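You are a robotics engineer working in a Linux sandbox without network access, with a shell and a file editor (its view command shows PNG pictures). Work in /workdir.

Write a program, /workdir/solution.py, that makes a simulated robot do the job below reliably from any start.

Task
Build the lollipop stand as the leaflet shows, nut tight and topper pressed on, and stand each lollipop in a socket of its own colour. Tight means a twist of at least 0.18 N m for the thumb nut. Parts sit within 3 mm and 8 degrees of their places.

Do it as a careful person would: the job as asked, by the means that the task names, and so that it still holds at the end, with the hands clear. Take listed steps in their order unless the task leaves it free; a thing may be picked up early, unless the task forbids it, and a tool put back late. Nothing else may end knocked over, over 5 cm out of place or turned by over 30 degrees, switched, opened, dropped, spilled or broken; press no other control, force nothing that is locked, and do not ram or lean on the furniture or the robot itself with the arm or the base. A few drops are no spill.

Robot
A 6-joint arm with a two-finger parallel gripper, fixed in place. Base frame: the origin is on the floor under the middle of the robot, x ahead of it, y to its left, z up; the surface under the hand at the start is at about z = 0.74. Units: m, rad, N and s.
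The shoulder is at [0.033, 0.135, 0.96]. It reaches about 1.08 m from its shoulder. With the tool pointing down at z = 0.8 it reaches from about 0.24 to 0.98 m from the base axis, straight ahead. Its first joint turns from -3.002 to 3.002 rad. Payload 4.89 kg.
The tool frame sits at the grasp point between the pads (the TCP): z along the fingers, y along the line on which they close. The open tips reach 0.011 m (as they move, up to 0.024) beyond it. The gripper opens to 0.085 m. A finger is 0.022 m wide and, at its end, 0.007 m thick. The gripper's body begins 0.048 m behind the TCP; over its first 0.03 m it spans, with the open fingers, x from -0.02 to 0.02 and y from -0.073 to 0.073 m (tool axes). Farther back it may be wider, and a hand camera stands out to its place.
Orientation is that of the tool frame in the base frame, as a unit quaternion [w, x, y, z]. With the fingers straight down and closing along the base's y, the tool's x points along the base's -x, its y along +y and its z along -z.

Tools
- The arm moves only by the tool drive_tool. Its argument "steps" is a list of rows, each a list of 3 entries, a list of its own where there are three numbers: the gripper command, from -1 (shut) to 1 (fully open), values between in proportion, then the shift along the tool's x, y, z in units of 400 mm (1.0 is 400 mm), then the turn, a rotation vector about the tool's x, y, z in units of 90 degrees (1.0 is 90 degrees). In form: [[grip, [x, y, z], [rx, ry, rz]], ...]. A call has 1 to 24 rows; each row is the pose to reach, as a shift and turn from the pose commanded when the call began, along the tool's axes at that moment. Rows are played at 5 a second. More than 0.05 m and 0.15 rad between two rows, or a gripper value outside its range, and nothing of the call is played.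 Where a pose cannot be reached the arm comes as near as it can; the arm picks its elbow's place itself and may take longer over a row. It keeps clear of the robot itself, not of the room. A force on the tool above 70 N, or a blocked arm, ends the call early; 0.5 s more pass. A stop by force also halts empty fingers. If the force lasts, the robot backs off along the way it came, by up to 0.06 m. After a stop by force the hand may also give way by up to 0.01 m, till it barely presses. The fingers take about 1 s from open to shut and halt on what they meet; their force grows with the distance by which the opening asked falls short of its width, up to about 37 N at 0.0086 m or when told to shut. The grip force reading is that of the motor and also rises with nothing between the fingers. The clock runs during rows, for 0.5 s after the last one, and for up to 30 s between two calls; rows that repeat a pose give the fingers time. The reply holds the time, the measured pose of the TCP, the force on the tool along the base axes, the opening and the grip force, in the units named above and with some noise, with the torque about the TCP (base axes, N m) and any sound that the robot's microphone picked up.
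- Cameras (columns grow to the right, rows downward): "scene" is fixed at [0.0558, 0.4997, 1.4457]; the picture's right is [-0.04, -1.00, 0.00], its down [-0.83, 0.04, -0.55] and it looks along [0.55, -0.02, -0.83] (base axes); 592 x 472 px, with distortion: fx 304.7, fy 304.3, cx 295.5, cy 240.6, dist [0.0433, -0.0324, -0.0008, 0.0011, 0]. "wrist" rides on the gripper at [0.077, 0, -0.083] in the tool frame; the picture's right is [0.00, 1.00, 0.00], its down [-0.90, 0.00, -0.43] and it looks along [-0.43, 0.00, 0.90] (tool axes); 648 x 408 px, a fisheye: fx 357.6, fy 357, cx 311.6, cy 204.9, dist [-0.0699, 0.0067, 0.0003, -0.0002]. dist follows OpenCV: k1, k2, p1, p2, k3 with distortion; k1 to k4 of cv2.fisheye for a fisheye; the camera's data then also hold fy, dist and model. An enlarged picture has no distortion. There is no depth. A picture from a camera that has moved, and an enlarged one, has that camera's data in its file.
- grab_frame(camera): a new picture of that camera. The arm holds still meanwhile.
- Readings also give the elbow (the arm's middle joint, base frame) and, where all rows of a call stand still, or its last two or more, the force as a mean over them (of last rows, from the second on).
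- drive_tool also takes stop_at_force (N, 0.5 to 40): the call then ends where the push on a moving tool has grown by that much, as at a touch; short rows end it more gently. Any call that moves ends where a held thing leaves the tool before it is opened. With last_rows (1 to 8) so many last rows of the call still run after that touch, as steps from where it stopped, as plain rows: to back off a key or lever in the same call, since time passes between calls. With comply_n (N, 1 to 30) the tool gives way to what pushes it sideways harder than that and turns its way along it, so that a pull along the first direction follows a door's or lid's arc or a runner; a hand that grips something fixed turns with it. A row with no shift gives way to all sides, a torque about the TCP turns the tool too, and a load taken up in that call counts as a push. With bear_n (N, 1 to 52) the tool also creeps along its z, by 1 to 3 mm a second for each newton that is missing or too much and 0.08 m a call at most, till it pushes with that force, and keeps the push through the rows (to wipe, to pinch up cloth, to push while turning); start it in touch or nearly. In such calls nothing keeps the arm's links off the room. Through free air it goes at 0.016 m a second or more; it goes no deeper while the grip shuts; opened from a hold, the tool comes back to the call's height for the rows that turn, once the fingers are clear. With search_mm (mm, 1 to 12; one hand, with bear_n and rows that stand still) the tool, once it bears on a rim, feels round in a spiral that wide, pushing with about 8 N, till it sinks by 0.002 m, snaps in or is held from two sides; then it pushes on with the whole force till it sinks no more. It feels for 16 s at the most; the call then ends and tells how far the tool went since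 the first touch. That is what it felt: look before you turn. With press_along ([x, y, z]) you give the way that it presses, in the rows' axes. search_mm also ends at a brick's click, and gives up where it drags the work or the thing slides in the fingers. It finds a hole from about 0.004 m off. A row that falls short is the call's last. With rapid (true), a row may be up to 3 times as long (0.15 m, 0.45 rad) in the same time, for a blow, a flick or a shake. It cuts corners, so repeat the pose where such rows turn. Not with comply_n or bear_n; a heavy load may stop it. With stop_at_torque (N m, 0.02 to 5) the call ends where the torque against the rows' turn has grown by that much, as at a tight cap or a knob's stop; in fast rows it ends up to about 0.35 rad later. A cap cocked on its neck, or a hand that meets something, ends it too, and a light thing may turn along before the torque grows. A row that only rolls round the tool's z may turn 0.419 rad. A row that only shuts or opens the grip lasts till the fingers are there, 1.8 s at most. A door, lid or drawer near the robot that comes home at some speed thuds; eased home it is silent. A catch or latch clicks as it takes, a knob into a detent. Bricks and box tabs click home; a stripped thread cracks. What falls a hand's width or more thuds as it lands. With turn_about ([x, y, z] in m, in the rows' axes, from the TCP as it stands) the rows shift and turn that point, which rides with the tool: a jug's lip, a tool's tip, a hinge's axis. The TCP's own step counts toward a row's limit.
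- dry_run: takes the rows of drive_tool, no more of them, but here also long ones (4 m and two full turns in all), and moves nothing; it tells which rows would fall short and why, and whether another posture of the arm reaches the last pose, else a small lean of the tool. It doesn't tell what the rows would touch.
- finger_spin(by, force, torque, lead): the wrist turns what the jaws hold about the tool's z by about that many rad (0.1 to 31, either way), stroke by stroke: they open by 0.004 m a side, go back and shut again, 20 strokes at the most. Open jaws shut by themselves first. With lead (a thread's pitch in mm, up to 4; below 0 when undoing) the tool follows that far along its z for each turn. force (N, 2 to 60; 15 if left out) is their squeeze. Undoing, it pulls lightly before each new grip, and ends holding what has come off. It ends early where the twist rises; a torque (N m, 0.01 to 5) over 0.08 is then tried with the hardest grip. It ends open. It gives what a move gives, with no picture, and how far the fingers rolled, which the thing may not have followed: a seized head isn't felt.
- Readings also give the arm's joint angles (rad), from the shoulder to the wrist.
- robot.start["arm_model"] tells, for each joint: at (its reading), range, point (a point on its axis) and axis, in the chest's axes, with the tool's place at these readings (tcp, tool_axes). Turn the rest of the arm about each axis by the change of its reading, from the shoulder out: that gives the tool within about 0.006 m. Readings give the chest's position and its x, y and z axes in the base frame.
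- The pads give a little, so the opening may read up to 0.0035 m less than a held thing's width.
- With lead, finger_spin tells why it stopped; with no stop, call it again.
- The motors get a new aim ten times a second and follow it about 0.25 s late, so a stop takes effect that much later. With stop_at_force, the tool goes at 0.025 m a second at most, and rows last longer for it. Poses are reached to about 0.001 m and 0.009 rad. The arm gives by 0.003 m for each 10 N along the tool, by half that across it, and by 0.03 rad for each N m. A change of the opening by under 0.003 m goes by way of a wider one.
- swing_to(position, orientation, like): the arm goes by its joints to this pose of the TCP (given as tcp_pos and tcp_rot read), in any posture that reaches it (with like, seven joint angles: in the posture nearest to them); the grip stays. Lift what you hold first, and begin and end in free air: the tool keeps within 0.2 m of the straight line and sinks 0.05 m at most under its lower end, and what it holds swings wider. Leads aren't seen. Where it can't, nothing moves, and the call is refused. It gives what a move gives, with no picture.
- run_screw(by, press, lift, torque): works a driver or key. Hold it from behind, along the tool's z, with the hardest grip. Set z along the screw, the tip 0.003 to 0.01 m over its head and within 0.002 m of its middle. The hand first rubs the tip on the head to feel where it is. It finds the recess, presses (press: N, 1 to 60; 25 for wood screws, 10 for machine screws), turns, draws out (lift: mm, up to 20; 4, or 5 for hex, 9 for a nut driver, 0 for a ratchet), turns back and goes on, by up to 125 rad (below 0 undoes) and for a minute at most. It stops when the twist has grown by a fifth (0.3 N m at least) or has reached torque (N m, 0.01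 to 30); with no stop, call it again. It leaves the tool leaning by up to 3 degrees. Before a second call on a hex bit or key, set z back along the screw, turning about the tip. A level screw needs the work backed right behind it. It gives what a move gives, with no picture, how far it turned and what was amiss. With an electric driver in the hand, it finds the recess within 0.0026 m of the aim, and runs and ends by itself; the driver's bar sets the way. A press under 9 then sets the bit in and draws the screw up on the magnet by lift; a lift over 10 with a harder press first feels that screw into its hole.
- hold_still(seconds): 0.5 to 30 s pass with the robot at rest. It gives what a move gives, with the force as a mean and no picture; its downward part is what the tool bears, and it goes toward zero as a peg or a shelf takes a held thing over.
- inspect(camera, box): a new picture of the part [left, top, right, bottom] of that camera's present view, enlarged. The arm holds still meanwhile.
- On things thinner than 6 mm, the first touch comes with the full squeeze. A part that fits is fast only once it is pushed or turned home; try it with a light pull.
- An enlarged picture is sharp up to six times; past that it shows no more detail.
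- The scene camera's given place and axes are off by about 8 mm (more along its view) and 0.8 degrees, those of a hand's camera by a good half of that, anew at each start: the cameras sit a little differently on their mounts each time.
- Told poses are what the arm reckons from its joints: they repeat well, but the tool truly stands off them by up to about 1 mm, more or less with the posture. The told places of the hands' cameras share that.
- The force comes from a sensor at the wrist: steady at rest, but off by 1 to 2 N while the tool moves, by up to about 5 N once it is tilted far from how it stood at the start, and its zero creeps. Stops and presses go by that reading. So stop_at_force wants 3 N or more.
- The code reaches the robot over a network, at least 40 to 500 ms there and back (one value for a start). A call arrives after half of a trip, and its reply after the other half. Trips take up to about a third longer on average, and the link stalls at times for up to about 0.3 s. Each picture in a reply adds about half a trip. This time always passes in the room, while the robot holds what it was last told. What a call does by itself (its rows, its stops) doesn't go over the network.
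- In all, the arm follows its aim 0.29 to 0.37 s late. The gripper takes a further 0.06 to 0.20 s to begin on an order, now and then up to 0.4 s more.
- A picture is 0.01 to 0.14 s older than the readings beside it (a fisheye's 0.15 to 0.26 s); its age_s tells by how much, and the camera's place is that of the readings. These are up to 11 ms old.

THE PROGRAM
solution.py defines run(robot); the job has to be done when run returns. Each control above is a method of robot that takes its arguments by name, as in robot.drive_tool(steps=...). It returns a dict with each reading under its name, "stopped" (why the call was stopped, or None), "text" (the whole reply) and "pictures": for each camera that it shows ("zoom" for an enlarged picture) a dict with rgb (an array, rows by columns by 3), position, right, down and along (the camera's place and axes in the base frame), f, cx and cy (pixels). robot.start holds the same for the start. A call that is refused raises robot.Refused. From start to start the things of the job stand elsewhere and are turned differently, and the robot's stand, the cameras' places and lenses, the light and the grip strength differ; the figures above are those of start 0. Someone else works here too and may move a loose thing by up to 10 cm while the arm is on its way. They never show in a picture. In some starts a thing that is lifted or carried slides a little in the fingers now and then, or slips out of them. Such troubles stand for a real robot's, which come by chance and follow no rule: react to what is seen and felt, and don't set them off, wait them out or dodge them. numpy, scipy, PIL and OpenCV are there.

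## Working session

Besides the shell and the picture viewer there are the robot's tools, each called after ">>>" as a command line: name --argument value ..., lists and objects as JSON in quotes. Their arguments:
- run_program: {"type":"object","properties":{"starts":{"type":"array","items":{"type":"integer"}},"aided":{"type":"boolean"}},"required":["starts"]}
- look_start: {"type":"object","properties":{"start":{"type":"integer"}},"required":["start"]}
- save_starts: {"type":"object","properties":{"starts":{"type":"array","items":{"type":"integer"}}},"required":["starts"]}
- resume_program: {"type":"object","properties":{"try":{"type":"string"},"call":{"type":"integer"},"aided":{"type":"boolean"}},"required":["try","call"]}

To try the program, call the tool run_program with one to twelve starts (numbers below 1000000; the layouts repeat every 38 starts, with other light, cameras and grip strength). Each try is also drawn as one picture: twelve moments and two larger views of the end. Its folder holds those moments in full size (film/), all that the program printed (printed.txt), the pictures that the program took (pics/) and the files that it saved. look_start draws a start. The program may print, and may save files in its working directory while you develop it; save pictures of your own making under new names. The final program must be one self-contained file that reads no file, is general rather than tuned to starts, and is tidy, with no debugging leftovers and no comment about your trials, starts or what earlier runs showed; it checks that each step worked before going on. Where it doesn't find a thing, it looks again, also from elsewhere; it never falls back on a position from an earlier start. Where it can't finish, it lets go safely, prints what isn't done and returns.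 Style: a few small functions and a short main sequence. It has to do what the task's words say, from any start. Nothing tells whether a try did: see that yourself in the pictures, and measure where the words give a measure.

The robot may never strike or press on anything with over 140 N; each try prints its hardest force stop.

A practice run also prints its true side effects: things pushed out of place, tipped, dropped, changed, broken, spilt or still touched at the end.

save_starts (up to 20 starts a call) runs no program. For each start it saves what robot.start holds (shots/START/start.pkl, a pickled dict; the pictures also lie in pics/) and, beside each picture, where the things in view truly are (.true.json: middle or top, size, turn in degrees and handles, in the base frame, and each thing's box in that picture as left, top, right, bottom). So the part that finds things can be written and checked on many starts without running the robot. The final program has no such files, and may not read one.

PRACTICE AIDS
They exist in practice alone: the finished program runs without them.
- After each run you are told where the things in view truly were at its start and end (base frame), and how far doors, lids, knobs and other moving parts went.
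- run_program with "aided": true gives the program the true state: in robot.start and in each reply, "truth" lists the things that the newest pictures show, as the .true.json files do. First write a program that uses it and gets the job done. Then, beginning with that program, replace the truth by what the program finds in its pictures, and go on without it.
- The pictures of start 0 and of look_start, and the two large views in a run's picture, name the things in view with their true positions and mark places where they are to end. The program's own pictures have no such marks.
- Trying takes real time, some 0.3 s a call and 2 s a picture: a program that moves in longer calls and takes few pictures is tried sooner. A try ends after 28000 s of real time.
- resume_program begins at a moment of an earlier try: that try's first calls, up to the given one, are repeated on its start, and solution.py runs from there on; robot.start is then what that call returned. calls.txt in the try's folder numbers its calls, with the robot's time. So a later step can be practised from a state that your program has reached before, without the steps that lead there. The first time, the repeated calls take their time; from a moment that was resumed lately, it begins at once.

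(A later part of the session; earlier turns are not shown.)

View /workdir/tmp/a.png

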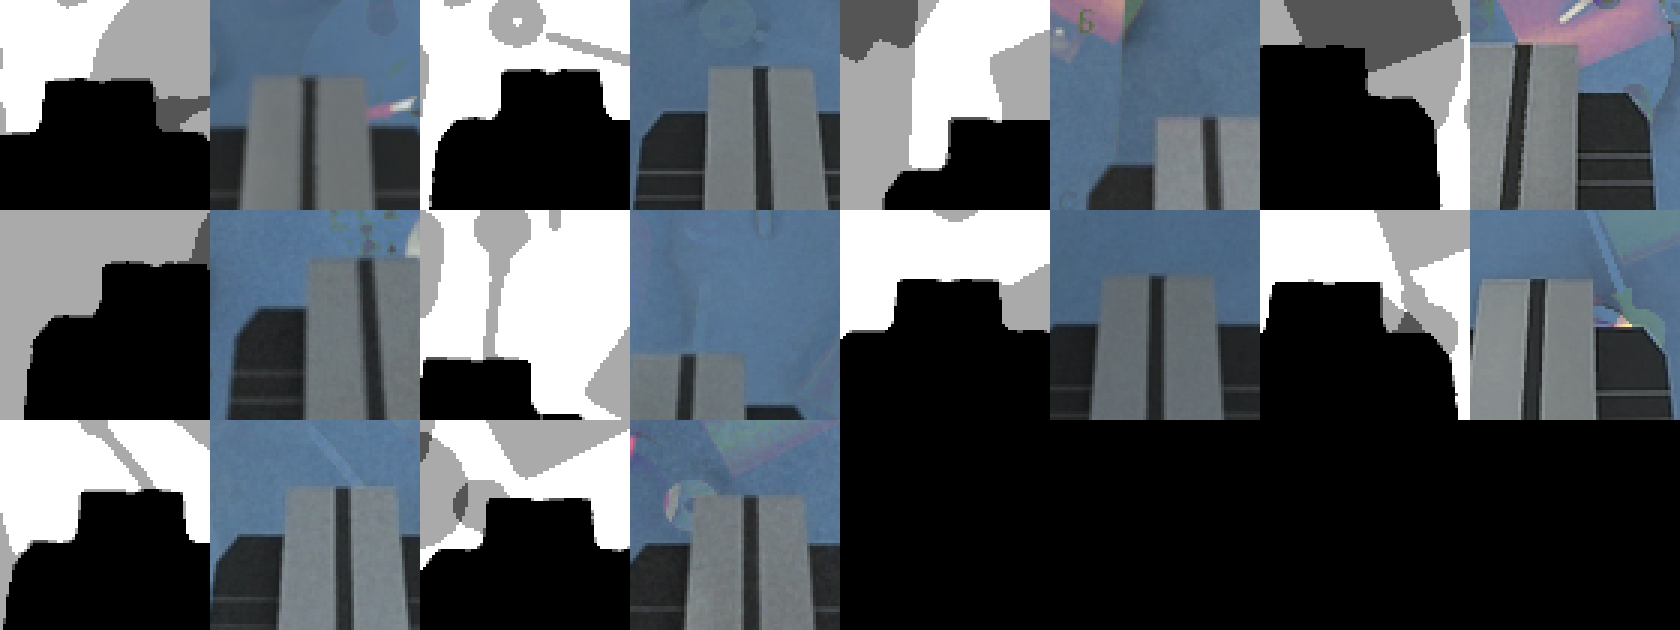

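```bash
cd /workdir; ls dev dev/src runs | head -80; wc -l dev/src/*
```

```text
dev:
colors.py
devlib.py
ortho_scene.py
p2.py
probe_head.py
probe_kin.py
probe_lib.py
sheet.py
src
t_cal.py
t_cal2.py
t_cmd.py
t_det.py
t_dims.py
t_dims2.py
t_hand.py
t_tip2.py
t_tips.py

dev/src:
00_head.py
10_models.py
20_vision.py
30_detect.py

runs:
003_start0
004_start0
005_start30
005_start35
005_start4
005_start5
006_start0
006_start1
006_start15
006_start19
006_start2
006_start27
006_start29
006_start3
006_start31
006_start33
006_start35
006_start9
007_start0
008_start0
009_start0
010_start0
   98 dev/src/00_head.py
  173 dev/src/10_models.py
  186 dev/src/20_vision.py
  161 dev/src/30_detect.py
  618 total
```

```bash
cd /workdir; cat dev/src/00_head.py dev/src/10_models.py
```

```text
"""Build the lollipop stand as the leaflet shows and stand the lollipops in their sockets.

Parts are found with the wrist camera: colours give a first guess and a model of each part is
then fitted to the edges in the pictures. Poses are 4 x 4 matrices in the base frame; a part's
own z runs along its axis, from the end that goes down in the finished stand.
"""
from collections import namedtuple
from copy import copy
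from dataclasses import dataclass
from functools import lru_cache
from itertools import product

import cv2
import numpy as np
from scipy.optimize import least_squares
from scipy.spatial.transform import Rotation

cv2.setNumThreads(1)


class Trouble(Exception):
    """A step did not work."""


# ---------------------------------------------------------------- geometry

UP = np.array([0.0, 0.0, 1.0])
TABLE = 0.74


def unit(v):
    v = np.asarray(v, float)
    return v / np.maximum(np.linalg.norm(v, axis=-1, keepdims=True), 1e-12)


def heading(angle):
    angle = np.asarray(angle, float)
    return np.stack([np.cos(angle), np.sin(angle), 0 * angle], -1)


def bearing(v):
    return np.arctan2(v[..., 1], v[..., 0])


def angle_between(a, b):
    return np.arccos(np.clip((unit(a) * unit(b)).sum(-1), -1, 1))


def turn(rotvec):
    return Rotation.from_rotvec(rotvec).as_matrix()


def rotvec_of(matrix):
    return Rotation.from_matrix(matrix).as_rotvec()


def swing(a, b):
    """The least rotation that takes direction a to direction b."""
    return turn(unit(np.cross(a, b)) * angle_between(a, b)[..., None])


def frame(place, axes=np.eye(3)):
    place, axes = np.asarray(place, float), np.asarray(axes, float)
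    pose = np.zeros(np.broadcast_shapes(place.shape[:-1], axes.shape[:-2]) + (4, 4))
    pose[..., :3, :3], pose[..., :3, 3], pose[..., 3, 3] = axes, place, 1
    return pose


def place_of(pose):
    return pose[..., :3, 3]


def axis_of(pose):
    return pose[..., :3, 2]


def shifted(pose, by):
    return frame(place_of(pose) + by, pose[..., :3, :3])


def apply(pose, points):
    return np.asarray(points) @ np.swapaxes(pose[..., :3, :3], -1, -2) + pose[..., None, :3, 3]


def along(pose, height):
    """The point at this height on a pose's own z axis."""
    return place_of(pose) + height * axis_of(pose)


def twist(six):
    return frame(six[:3], turn(six[3:]))


def apart(a, b):
    """The level distance between points."""
    return np.linalg.norm((np.asarray(a) - b)[..., :2], axis=-1)



# ---------------------------------------------------------------- the parts

Piece = namedtuple("Piece", "colour points")  # convex; one without a colour only hides and obstructs


def lathe(colour, *rings, at=(0, 0), sides=40):
    """A round piece from pairs of radius and height. Pieces are given in mm."""
    circle = heading(np.arange(sides) * 2 * np.pi / sides)
    return Piece(colour, np.concatenate([r * circle + [at[0], at[1], h] for r, h in rings]) / 1000)


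def ball(colour, radius, height):
    return lathe(colour, *[(radius * np.sin(a), height - radius * np.cos(a)) for a in np.linspace(0.1, 3.04, 17)])


def block(colour, xs, ys, zs):
    return Piece(colour, np.array(list(product(xs, ys, zs))) / 1000)


@dataclass(eq=False)
class Kind:
    name: str
    shape: list
    colour: str = None  # it is first spotted as a round patch of this colour ...
    radius: float = 0  # ... and this radius, ...
    middle: float = 0  # ... at this height on its axis
    width: float = 0  # between the pads, ...
    grip: float = 0  # ... at this height on its axis
    lying: tuple = None  # the tilt of its axis and the height of its middle when it lies on its side
    keyed: bool = False  # its turn about its axis matters, up to half a turn
    sockets: tuple = ()  # colour and mouth of each
    count: int = 1

    @property
    def length(self):
        return max(piece.points[:, 2].max() for piece in self.shape)


@dataclass(eq=False)
class Thing:
    kind: Kind
    pose: np.ndarray
    score: float = 1.0

    @property
    def middle(self):
        return along(self.pose, self.kind.middle)

    @property
    def pieces(self):
        return [Piece(piece.colour, apply(self.pose, piece.points)) for piece in self.kind.shape]


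def solids_of(things):
    return [piece.points for thing in things for piece in thing.pieces]


def tier(name, radius, ring, first, colours):
    spots = ring * heading(np.radians(first) + np.arange(2 * len(colours)) * np.pi / len(colours))
    shape = [lathe("white", (radius, 0), (radius, 5), sides=96), lathe(None, (16, 5), (16, 30)),
             block("hole", (-7.5, 7.5), (-4.5, 4.5), (30,))]
    shape += [lathe(colour, (7.2, 5), (7.2, 25), at=spot) for colour, spot in zip(2 * colours, spots)]
    return Kind(name, shape, "white", radius / 1000, 0.005, 0.032, 0.021, keyed=True,
                sockets=tuple(zip(2 * colours, spots / 1000 + 0.025 * UP)))


def sleeve(name, length, grip):
    shape = [lathe("pink", (13.5, 0), (13.5, length)), lathe("hole", (8.5, length))]
    return Kind(name, shape, "pink", 0.0135, length / 2000, 0.027, grip, (np.pi / 2, 0.0135))


def lollipop(colour):
    shape = [ball(colour, 13, 81), lathe(colour, (4.7, 58), (2.5, 67)), lathe("white", (1.3, 0), (2, 0.7), (2, 58))]
    return Kind(colour + " lollipop", shape, colour, 0.013, 0.081, 0.027, 0.081, (1.434, 0.0132), count=2)


def rack():
    spots = 62 * np.array([(x, y, 0) for y in (-1, 0, 1) for x in (-1.5, -0.5, 0.5, 1.5) if y < 1 or abs(x) < 1])
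    shape = [block("wood", (-109, 109), (-79.5, 79.5), (0, 8)), block(None, (-14, 14), (-104, 104), (0, 6))]
    shape += [lathe("white", (6.3, 8), (6.3, 29.5), at=spot) for spot in spots]
    return Kind("rack", shape, sockets=tuple(("white", spot / 1000 + 0.0295 * UP) for spot in spots))


DISC = lathe("pink", (70, 2), (70, 8.5), (69.55, 9.55), (68.5, 10), sides=96)
POST = [block("metal", (-7, 7), (-4, 4), (18, 158.5)), lathe("metal", (3, 160), (3, 193), (2, 194))]
FOOT = Kind("foot", [DISC] + POST, "pink", 0.07, 0.01, keyed=True)
SHORT_SLEEVE = sleeve("short sleeve", 22, 0.013)
LONG_SLEEVE = sleeve("long sleeve", 60, 0.036)
LARGE_TIER = tier("large tier", 88, 76, 0, ["red", "yellow", "green"])
SMALL_TIER = tier("small tier", 55, 44, 45, ["purple", "orange"])
COLLAR = Kind("collar", [lathe("steel", (14, 0), (14, 8)), lathe("hole", (3.5, 8))],
              "steel", 0.014, 0.004, 0.028, 0.006, (np.pi / 2, 0.014))
NUT = Kind("thumb nut", [lathe("black", (15, 0), (15, 14), sides=12), lathe("hole", (3.27, 14))],
           "black", 0.015, 0.007, 0.0295, 0.008, (np.pi / 2, 0.015))
TOPPER = Kind("topper", [ball("pink", 24, 52), lathe("white", (25.2, 48.5), (25.2, 55.5)), lathe("pink", (8, 0), (8, 30))],
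              "pink", 0.024, 0.052, 0.048, 0.052, (1.27, 0.024))
LOLLIPOPS = {colour: lollipop(colour) for colour in ("green", "yellow", "red", "orange", "purple")}
RACK = rack()
TRAY = Kind("tray", [block("wood", (-137, 137), (-25.5, 25.5), (0, 8)), block(None, (-160, 160), (-14, 14), (0, 6)),
                     block(None, (-118, 118), (-9, 9), (0, 15))])
LEAFLET = Kind("leaflet", [Piece("white", np.array([
    (x, 0.097 + side * 0.097 * (1 - rise), 0.266 * rise) for x in (-0.218, 0.218) for side in (-1, 1)
    for rise in (step / 6, (step + 1) / 6)])) for step in range(6)])
WALL = Kind("wall", [block(None, (-2000, 2000), (190, 2000), (0, 1500))])

# The leaflet's order, with the height above the table at which each part comes to rest on the post.
STACK = {SHORT_SLEEVE: 0.018, LARGE_TIER: 0.04, LONG_SLEEVE: 0.07, SMALL_TIER: 0.13, COLLAR: 0.16, NUT: 0.174,
         TOPPER: 0.185}
LOOSE = list(STACK) + list(LOLLIPOPS.values())
POST_TOP, STUD_TOP, NUT_TIGHT, SOCKET_DEPTH = 0.16, 0.194, 0.1675, 0.02


# ---------------------------------------------------------------- the arm and the hand

SHOULDER = np.array([0.06, 0.0, 0.96])
UPPER_ARM, FOREARM, WRIST_SIDE, WRIST_LINK, HAND = 0.425, 0.392, 0.134, 0.100, 0.2418
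FULL_GAP, PAD_HALF = 0.085, 0.011

Posture = namedtuple("Posture", "reach span roll links")


def wrist_axes(place, z):
    """The wrist's centre from the shoulder, the arm's outward direction, and that of the last link."""
    wrist = place - HAND * z - SHOULDER
    pan = bearing(wrist) - np.arcsin(WRIST_SIDE / np.maximum(apart(wrist, 0), WRIST_SIDE))
    return wrist, heading(pan), unit(np.cross(z, heading(pan + np.pi / 2)))


def posture(tool):
    """How far the arm stretches for a tool pose, its last joint's angle, and points along its links."""
    wrist, out, link = wrist_axes(place_of(tool), axis_of(tool))
    bend, side = wrist - WRIST_LINK * link, np.cross(UP, out)
    end = bend - WRIST_SIDE * side
    reach = np.linalg.norm(end, axis=-1, keepdims=True)
    share = np.clip((reach ** 2 + UPPER_ARM ** 2 - FOREARM ** 2) / (2 * reach * UPPER_ARM), -1, 1)
    elbow = UPPER_ARM * (share * unit(end) + np.sqrt(1 - share ** 2) * np.cross(unit(end), side))
    links = [wrist + 0.05 * axis_of(tool), wrist, bend, *np.linspace(end, elbow, 6), elbow + WRIST_SIDE * side]
    roll = np.arctan2((tool[..., :3, 1] * link).sum(-1), -(tool[..., :3, 0] * link).sum(-1))
    return Posture(reach[..., 0], (end * out).sum(-1), roll, np.stack(links, -2) + SHOULDER)


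def tool_pose(place, z, roll):
    """The tool pose with this direction of the fingers and this angle of the last joint."""
    link = wrist_axes(place, z)[2]
    x = -np.cos(roll)[..., None] * link - np.sin(roll)[..., None] * np.cross(z, link)
    return frame(place, np.stack([x, np.cross(z, x), np.broadcast_to(z, x.shape)], -1))


def tip_reach(gap):
    """How far the fingertips stand out beyond the TCP."""
    return np.sqrt(0.0574 ** 2 - (gap / 2 - 0.0057) ** 2) - 0.033


def loft(*ends):
    """The corners of a solid between two rectangles, each as (x from, x to, y from, y to, z) in mm."""
    return np.array([[[(x, y, end[4]) for y in end[2:4]] for x in end[:2]] for end in ends]) / 1000


def finger_solids(gap):
    y, z = 500 * gap, 1000 * tip_reach(gap)
    cuts = [(-11, 11, y, y + 7.5, z), (-11, 11, y, y + 13, z - 9), (-11, 11, y, y + 14, z - 30),
            (-11, 11, y, y + 20, z - 38)]
    finger = [loft(a, b) for a, b in zip(cuts, cuts[1:])]
    finger.append(loft((-19.5, 19.5, y + 1, y + 30, z - 39), (-19.5, 19.5, 6, 74, -70)))
    return finger + [solid * [1, -1, 1] for solid in finger]


BODY_SOLIDS = [loft((-20, 20, -70, 70, -62), (-20, 20, -70, 70, -95)),
               loft((-32, 32, -38, 38, -68), (-42, 42, -42, 42, -150)),
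               loft((-57, -35, -24, 24, -88), (-57, -35, -24, 24, -135))]
CAMERA_SOLIDS = [loft((63, 103, -17, 17, -76), (63, 103, -17, 17, -118)),
                 loft((35, 70, -9, 9, -88), (35, 70, -9, 9, -112))]
```

```bash
cd /workdir; cat dev/src/20_vision.py dev/src/30_detect.py
```

```text
# ---------------------------------------------------------------- pictures and model fitting

TABLE_RGB = np.array([75.0, 98.0, 122.0], np.float32)
HUES = {  # hue and its tolerance (degrees), least saturation
    "table": (-123, 30, 0.055), "wood": (58, 9, 0.11), "pink": (3, 12, 0.11), "red": (25, 10, 0.22),
    "orange": (43, 8, 0.2), "yellow": (79, 12, 0.15), "green": (155, 35, 0.1), "purple": (-58, 24, 0.1)}


def white_balance(picture):
    """Gains that give the table's blue its usual colour."""
    rgb = cv2.blur(picture["rgb"].astype(np.float32), (3, 3)).reshape(-1, 3)
    blueness = (rgb[:, 2] - rgb[:, 0]) / (rgb.sum(1) + 1)
    return TABLE_RGB / np.median(rgb[(blueness > min(0.06, np.percentile(blueness, 90))) & (rgb.sum(1) > 100)], 0)


class View:
    """An enlarged picture with its camera's pose; `blind` marks what is hidden."""

    def __init__(self, picture, camera, balance):
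        self.rgb = picture["rgb"].astype(np.float32) * balance
        self.camera, self.f = camera, picture["f"]
        self.middle = np.array([picture["cx"], picture["cy"]])
        self.blind = np.zeros(self.rgb.shape[:2], np.uint8)
        smooth = cv2.GaussianBlur(self.rgb, (0, 0), 0.8)
        light = smooth.mean(2)
        r, g, b = np.moveaxis(smooth / (3 * light[..., None] + 6), 2, 0)
        saturation, hue = cv2.cartToPolar(r - g, (r + g) / 2 - b, angleInDegrees=True)
        masks = {name: (abs((hue - mean + 180) % 360 - 180) < spread) & (saturation > least)
                 for name, (mean, spread, least) in HUES.items()}
        table = masks["table"]
        self.level = np.median(light[table]) if table.mean() > 0.03 else 0.5 * np.percentile(light, 90)
        grey = (saturation < 0.1) & ~table
        masks["white"] = grey & (light > 0.9 * self.level)
        masks["steel"] = grey & (light > 0.55 * self.level)
        masks["black"] = grey & (light < 0.62 * self.level)
        self.masks = {name: mask.astype(np.float32) for name, mask in masks.items()}

    def behind(self, solids):
        """The same view with what these convex solids cover left out."""
        view = copy(self)
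        view.blind = self.blind.copy()
        for points in solids:
            pixels = self.project(points.reshape(-1, 3)).clip(-9000, 9000)
            cv2.fillConvexPoly(view.blind, cv2.convexHull(pixels.round().astype(np.int32)), 1)
        return view

    def depth(self, points):
        return (points - place_of(self.camera)) @ axis_of(self.camera)

    def project(self, points):
        local = (points - place_of(self.camera)) @ self.camera[:3, :3]
        return self.f * local[..., :2] / np.maximum(local[..., 2:], 0.01) + self.middle

    def lift(self, pixels, height):
        """The points at this height that the pixels show."""
        flat = (np.asarray(pixels) - self.middle) / self.f
        rays = np.concatenate([flat, np.ones_like(flat[..., :1])], -1) @ self.camera[:3, :3].T
        eye = place_of(self.camera)
        return eye + rays * (height - eye[2]) / np.minimum(rays[..., 2:], -0.05)

    def scale(self, point):
        """Pixels for a metre at this point."""
        return self.f / max(self.depth(point), 0.01)

    def shows(self, points):
        return sample(1 - self.blind, self.project(points)) > 0.99


def sample(image, pixels):
    """The image's values at these pixels; zero outside it."""
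    flat = np.asarray(pixels, np.float32).reshape(-1, 2)
    grid = np.pad(flat, ((0, -len(flat) % 256 or 256), (0, 0))).reshape(-1, 256, 2)
    values = cv2.remap(np.asarray(image, np.float32), grid, None, cv2.INTER_LINEAR)
    return values.reshape(-1, *image.shape[2:])[:len(flat)].reshape(np.shape(pixels)[:-1] + image.shape[2:])


def silhouette(view, pose, piece):
    """The corners of a convex piece's outline: in the piece's frame, and in the picture."""
    pixels = view.project(apply(pose, piece.points))
    corners = cv2.convexHull(pixels.astype(np.float32), returnPoints=False).ravel()
    return piece.points[corners], pixels[corners]


def sides(polygon):
    """Outward normals and lengths of a convex polygon's sides."""
    steps = np.roll(polygon, -1, 0) - polygon
    return unit(steps[:, ::-1] * [1, -1]), np.linalg.norm(steps, axis=1)


def outline(view, pose, shape):
    """For each coloured piece: visible points of its outline, with their normals in the picture."""
    hulls = [silhouette(view, pose, piece) for piece in shape]
    covers = []
    for corners, polygon in hulls:
        nearness = 1 / np.maximum(view.depth(apply(pose, corners)), 0.01)
        plane = np.linalg.lstsq(np.c_[polygon, np.ones(len(polygon))], nearness, rcond=None)[0]
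        normals = sides(polygon)[0]
        covers.append((normals, (normals * polygon).sum(1), plane, polygon.min(0) - 2, polygon.max(0) + 2))
    for piece, (corners, polygon), own in zip(shape, hulls, covers):
        if piece.colour is None or len(polygon) < 3:
            continue
        normals, lengths = sides(polygon)
        ends = np.cumsum(lengths)
        count = int(np.clip(ends[-1] / 4, 12, 120))
        marks = (np.arange(count) + 0.5) * ends[-1] / count
        side = np.searchsorted(ends, marks)
        share = ((ends[side] - marks) / lengths[side])[:, None]
        points = share * corners[side] + (1 - share) * corners[(side + 1) % len(corners)]
        world = apply(pose, points)
        pixels, depth = view.project(world), view.depth(world)
        seen = sample(1 - view.blind, pixels + 3 * normals[side]) * sample(1 - view.blind, pixels) > 0.99
        for other, (walls, limits, plane, low, high) in zip(shape, covers):
            if other is not piece and (low < own[4]).all() and (high > own[3]).all():
                inside = (pixels @ walls.T - limits).max(1) < 1.5
                behind = (pixels @ plane[:2] + plane[2]) * (depth - 0.0005) > 1
                seen &= ~(inside & (behind | (other.colour == piece.colour)))
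        if seen.any():
            yield piece.colour, points[seen], pixels[seen], normals[side][seen]


def find_edges(view, colour, pixels, normals, reach):
    """How far along each normal the colour ends, and whether a clear edge lies there."""
    offsets = np.arange(-reach - 4, reach + 4.1, 0.5)
    lines = pixels[:, None] + offsets[:, None] * normals[:, None]
    rgb = sample(view.rgb, lines)
    change = np.zeros(lines.shape[:2])
    change[:, 2:-2] = np.linalg.norm(rgb[:, 4:] - rgb[:, :-4], axis=2) / view.level
    if colour == "hole":
        light = np.log(rgb.mean(2) + 8)
        gate = np.clip(3 * (np.roll(light, -4, 1) - np.roll(light, 4, 1)), 0, 1)
    elif colour == "metal":
        gate = 1 - 0.7 * np.roll(sample(view.masks["pink"] + view.masks["table"], lines), 5, 1)
    else:
        share = cv2.blur(sample(view.masks[colour], lines), (5, 1))
        gate = np.roll(share, 5, 1) * (1 - 0.9 * np.roll(share, -5, 1))
    score = np.sqrt(change) * (gate + 0.03) * (1 - 0.4 * (offsets / (reach + 4)) ** 2)
    rows = np.arange(len(pixels))[:, None]
    best = score[:, 8:-8].argmax(1)[:, None] + 8
    near = best + np.arange(-3, 4)
    around = near[rows, change[rows, near].argmax(1)[:, None]] + np.arange(-3, 4)
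    weights = np.maximum(change[rows, around] - 0.6 * change[rows, around].max(1, keepdims=True), 0) + 1e-9
    clear = (gate[rows, best] > 0.3) & (change[rows, best] > 0.1)
    return (weights * offsets[around]).sum(1) / weights.sum(1), clear[:, 0]


Edges = namedtuple("Edges", "view points normals marks clear")


def match_edges(view, pose, shape, reach):
    """Pair the model's outline with the picture's edges, up to `reach` metres from it."""
    pixels_off = int(np.clip(reach * view.scale(place_of(pose)), 2, 45))
    parts = [(np.zeros((0, 3)), np.zeros((0, 2)), np.zeros(0), np.zeros(0, bool))]
    for colour, points, pixels, normals in outline(view, pose, shape):
        offsets, clear = find_edges(view, colour, pixels, normals, pixels_off)
        parts.append((points, normals, (pixels * normals).sum(1) + offsets, clear))
    return Edges(view, *map(np.concatenate, zip(*parts)))


def misses(edges, pose):
    return (edges.view.project(apply(pose, edges.points)) * edges.normals).sum(1) - edges.marks


def fit(shape, pose, views, play, reach=0.004, pivot=0.0):
    """Fit a shape to the pictures. `play` is the expected error of the pose: three shifts and three
    turns along its own axes, about the height `pivot`. Returns it with the share of outline that matched."""
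    start, back, state = pose @ frame(pivot * UP), frame(-pivot * UP), np.zeros(6)
    play = np.asarray(play, float)
    for stage in (reach, reach / 2, reach / 4, reach / 8):
        matches = [match_edges(view, pose, shape, stage) for view in views]
        clear = np.concatenate([edges.clear for edges in matches])
        soft = np.concatenate([np.full(len(edges.clear), max(0.6, 0.3 * stage * edges.view.scale(place_of(pose))))
                               for edges in matches])

        def errors(six):
            moved = start @ twist(six * play) @ back
            return np.concatenate([misses(edges, moved) for edges in matches])

        for _ in range(3):
            error = errors(state)
            slope = np.stack([(errors(state + 1e-3 * step) - error) / 1e-3 for step in np.eye(6)], 1)
            weight = 0.3 * clear / (1 + (error / soft) ** 2) ** 2
            state -= np.linalg.solve(slope.T @ (slope * weight[:, None]) + np.eye(6), slope.T @ (weight * error) + state)
        pose = start @ twist(state * play) @ back
    return pose, (clear & (abs(errors(state)) < 2 * soft)).sum() / max(len(clear), 25)



# ---------------------------------------------------------------- finding things in pictures

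RESTING = (0.006, 0.006, 0.001, 0.01, 0.01, 0.15)
LEANING = (0.006, 0.006, 0.005, 0.25, 0.25, 0.15)
LYING = (0.003, 0.006, 0.006, 0.15, 0.06, 1e-6)


def ground_grid(views, height, step):
    """Points at this height, all over what the views show."""
    rims = []
    for view in views:
        corners = view.lift(np.array(list(product(*[(0, size) for size in view.blind.shape[::-1]]))), height)
        rims.append(np.clip(corners, place_of(view.camera) - 0.6, place_of(view.camera) + 0.6))
    low, high = np.min(rims, (0, 1)), np.max(rims, (0, 1))
    x, y = np.meshgrid(np.arange(low[0], high[0] + step, step), np.arange(low[1], high[1] + step, step))
    return np.stack([x, y, np.full_like(x, height)], -1)


def colour_at(view, colour, points):
    return sample(view.masks[colour] * (1 - view.blind), view.project(points))


def round_patches(view, kind, height):
    """The most likely middles of round patches of a kind's colour and size."""
    grid = ground_grid([view], height, kind.radius / 5)
    rings = np.hypot(*np.mgrid[-8:9, -8:9])
    inner, outer = rings < 4.6, (rings > 5.9) & (rings < 8.1)
    kernel = inner / inner.sum() - 0.8 * outer / outer.sum()
    score = cv2.GaussianBlur(cv2.filter2D(colour_at(view, kind.colour, grid), -1, kernel), (3, 3), 0.6)
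    peaks = (score > 0.3) & (score == cv2.dilate(score, np.ones((9, 9))))
    return grid[peaks][np.argsort(-score[peaks])[:kind.count + 4]]


def colour_match(view, poses, shape):
    """For each pose: the share of points inside the pieces that show the piece's colour."""
    shares = []
    weights = (0.06 + 0.88 * (np.arange(16) * 0.618 % 1))[:, None]
    for piece in shape:
        if piece.colour in view.masks:
            picked = np.linspace(0, len(piece.points) - 1, 16).astype(int)
            inside = weights * piece.points[picked] + (1 - weights) * piece.points[::-1][picked]
            inside = 0.9 * inside + 0.1 * piece.points.mean(0)
            shares.append(colour_at(view, piece.colour, apply(poses, inside)).mean(-1))
    return np.mean(shares, 0)


def resting_poses(kind, spot, tilt):
    """Poses of a part whose middle is at or near this spot; a lying part's x points down."""
    yaws = np.radians(np.arange(0, 360, 4) if tilt else np.arange(0, 180, 5) if kind.keyed else [0])
    axes = turn(yaws[:, None] * UP) @ turn([0, tilt, 0])
    steps = np.arange(-3, 4) * (0.006 if kind is LONG_SLEEVE else 0)
    offsets = np.unique(list(product(steps, steps, [0])), axis=0)
    offsets = offsets[np.argsort(apart(offsets, 0))]
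    return (frame(spot + offsets[:, None], axes) @ frame(-kind.middle * UP)).reshape(-1, 4, 4)


def tilt_of(pose):
    return angle_between(axis_of(pose), UP)


def refit(thing, views, reach):
    """The thing as these views show it, starting from where it was thought to be."""
    kind, tilt = thing.kind, tilt_of(thing.pose)
    if tilt > 1:
        plays = [LYING]
    elif kind.keyed:
        plays = [RESTING]
    else:
        plays = [LEANING] if tilt > 0.1 or kind is TOPPER else [RESTING, LEANING]
    best = Thing(kind, thing.pose, -1)
    for play in plays:
        if best.score < 0.85:
            pose, score = fit(kind.shape, thing.pose, views, play, reach, kind.middle)
            if score > best.score + 0.1:
                best = Thing(kind, pose, score)
    return best


def sightings(view, kind, level=TABLE):
    """Each place where the view seems to show this kind of part, resting at this level."""
    rests = [] if kind.count > 1 else [(0, kind.middle)]
    for tilt, height in rests + ([kind.lying] if kind.lying else []):
        for spot in round_patches(view, kind, level + height):
            poses = resting_poses(kind, spot, tilt)
            match = colour_match(view, poses, kind.shape)
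            if match.max() > 0.5 and view.shows(spot):
                thing = refit(Thing(kind, poses[match.argmax()]), [view], 0.005 + kind.radius / 10)
                if thing.score > 0.5:
                    yield thing


def overlap(a, b):
    """Whether two things would fill the same space."""
    cores = [thing.middle + np.linspace(-1, 1, 5)[:, None] * axis_of(thing.pose)
             * max(0, thing.kind.length - thing.kind.middle - thing.kind.radius) for thing in (a, b)]
    return np.linalg.norm(cores[0][:, None] - cores[1], axis=2).min() < max(a.kind.radius, b.kind.radius) + 0.006


def likeliest(things, counts):
    """The best of these sightings: one to a place, and no more of a kind than its count."""
    kept = []
    for thing in sorted(things, key=lambda thing: -thing.score):
        if not any(overlap(thing, other) for other in kept) \
                and sum(other.kind is thing.kind for other in kept) < counts[thing.kind]:
            kept.append(thing)
    return kept


def find_rectangle(views, colour, size, yaws, grid):
    """The pose of the rectangle on this grid that is best filled with a colour and ringed by the table."""
    step = grid[0, 1, 0] - grid[0, 0, 0]
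    inside, table = (np.max([colour_at(view, name, grid) for view in views], 0) for name in (colour, "table"))
    half = int(np.hypot(*size) / 2 / step) + 5
    cells = step * np.stack(np.meshgrid(*2 * [np.arange(-half, half + 1)], [0]), -1)[:, :, 0]
    found = []
    for yaw in yaws:
        beyond = (abs(cells @ turn(yaw * UP))[..., :2] - np.divide(size, 2)).max(-1)
        inner, outer = beyond < 0, (beyond > 0) & (beyond < 3 * step)
        score = cv2.filter2D(inside, -1, inner / inner.sum()) + cv2.filter2D(table, -1, outer / outer.sum())
        found.append((score.max(), yaw, grid.reshape(-1, 3)[score.argmax()]))
    score, yaw, spot = max(found, key=lambda entry: entry[0])
    if score < 1:
        raise Trouble("the rack, the tray or the leaflet is not in sight")
    return frame(spot * [1, 1, 0] + TABLE * UP, turn(yaw * UP))


def spun(pose, angles):
    """The pose turned about its own axis by each of these angles."""
    return pose @ frame(np.zeros(3), turn(np.multiply.outer(angles, UP)))


def best_fit(kind, poses, views, reach):
    fits = [fit(kind.shape, pose, views, (0.01, 0.01, 0.0003, 0.001, 0.001, 0.2), reach) for pose in poses]
    return Thing(kind, *max(fits, key=lambda entry: entry[1]))


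def find_fixtures(views):
    """The rack, the tray, the leaflet that stands behind the rack, and the wall behind that."""
    grid, yaws = ground_grid(views, TABLE + 0.008, 0.006), np.radians(np.arange(0, 180, 3))
    rack = best_fit(RACK, spun(find_rectangle(views, "wood", (0.218, 0.159), yaws, grid), [0, np.pi]), views, 0.008)
    views = [view.behind(solids_of([rack])) for view in views]
    tray = best_fit(TRAY, [find_rectangle(views, "wood", (0.274, 0.051), yaws, grid)], views, 0.008)
    front = rack.pose if place_of(rack.pose) @ rack.pose[:3, 1] > 0 else spun(rack.pose, np.pi)
    x, y = np.meshgrid(np.arange(-0.6, 0.6, 0.006), np.arange(-0.6, 0.6, 0.006))
    grid = np.stack([x, y, 0 * x], -1) + apply(front, [0, 0.2, 0])
    grid[abs((grid - place_of(front)) @ front[:3, 1] - 0.2) > 0.18] = SHOULDER + UP
    yaws = bearing(front[:3, 0]) + np.radians(np.arange(-20, 21, 2))
    edge = find_rectangle(views, "white", (0.436, 0.04), yaws, grid) @ frame([0, -0.02, 0])
    leaflet = best_fit(LEAFLET, [edge], views, 0.03)
    return [rack, tray, leaflet, Thing(WALL, frame(place_of(leaflet.pose), front[:3, :3]))]


def find_foot(view):
    return max(sightings(view, FOOT), key=lambda thing: thing.score, default=None)


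def fingertips(views):
    """The pixel of the middle of the closed fingertips' edge, from views that all show them."""
    table = np.mean([view.masks["table"] for view in views], 0)
    ...
```

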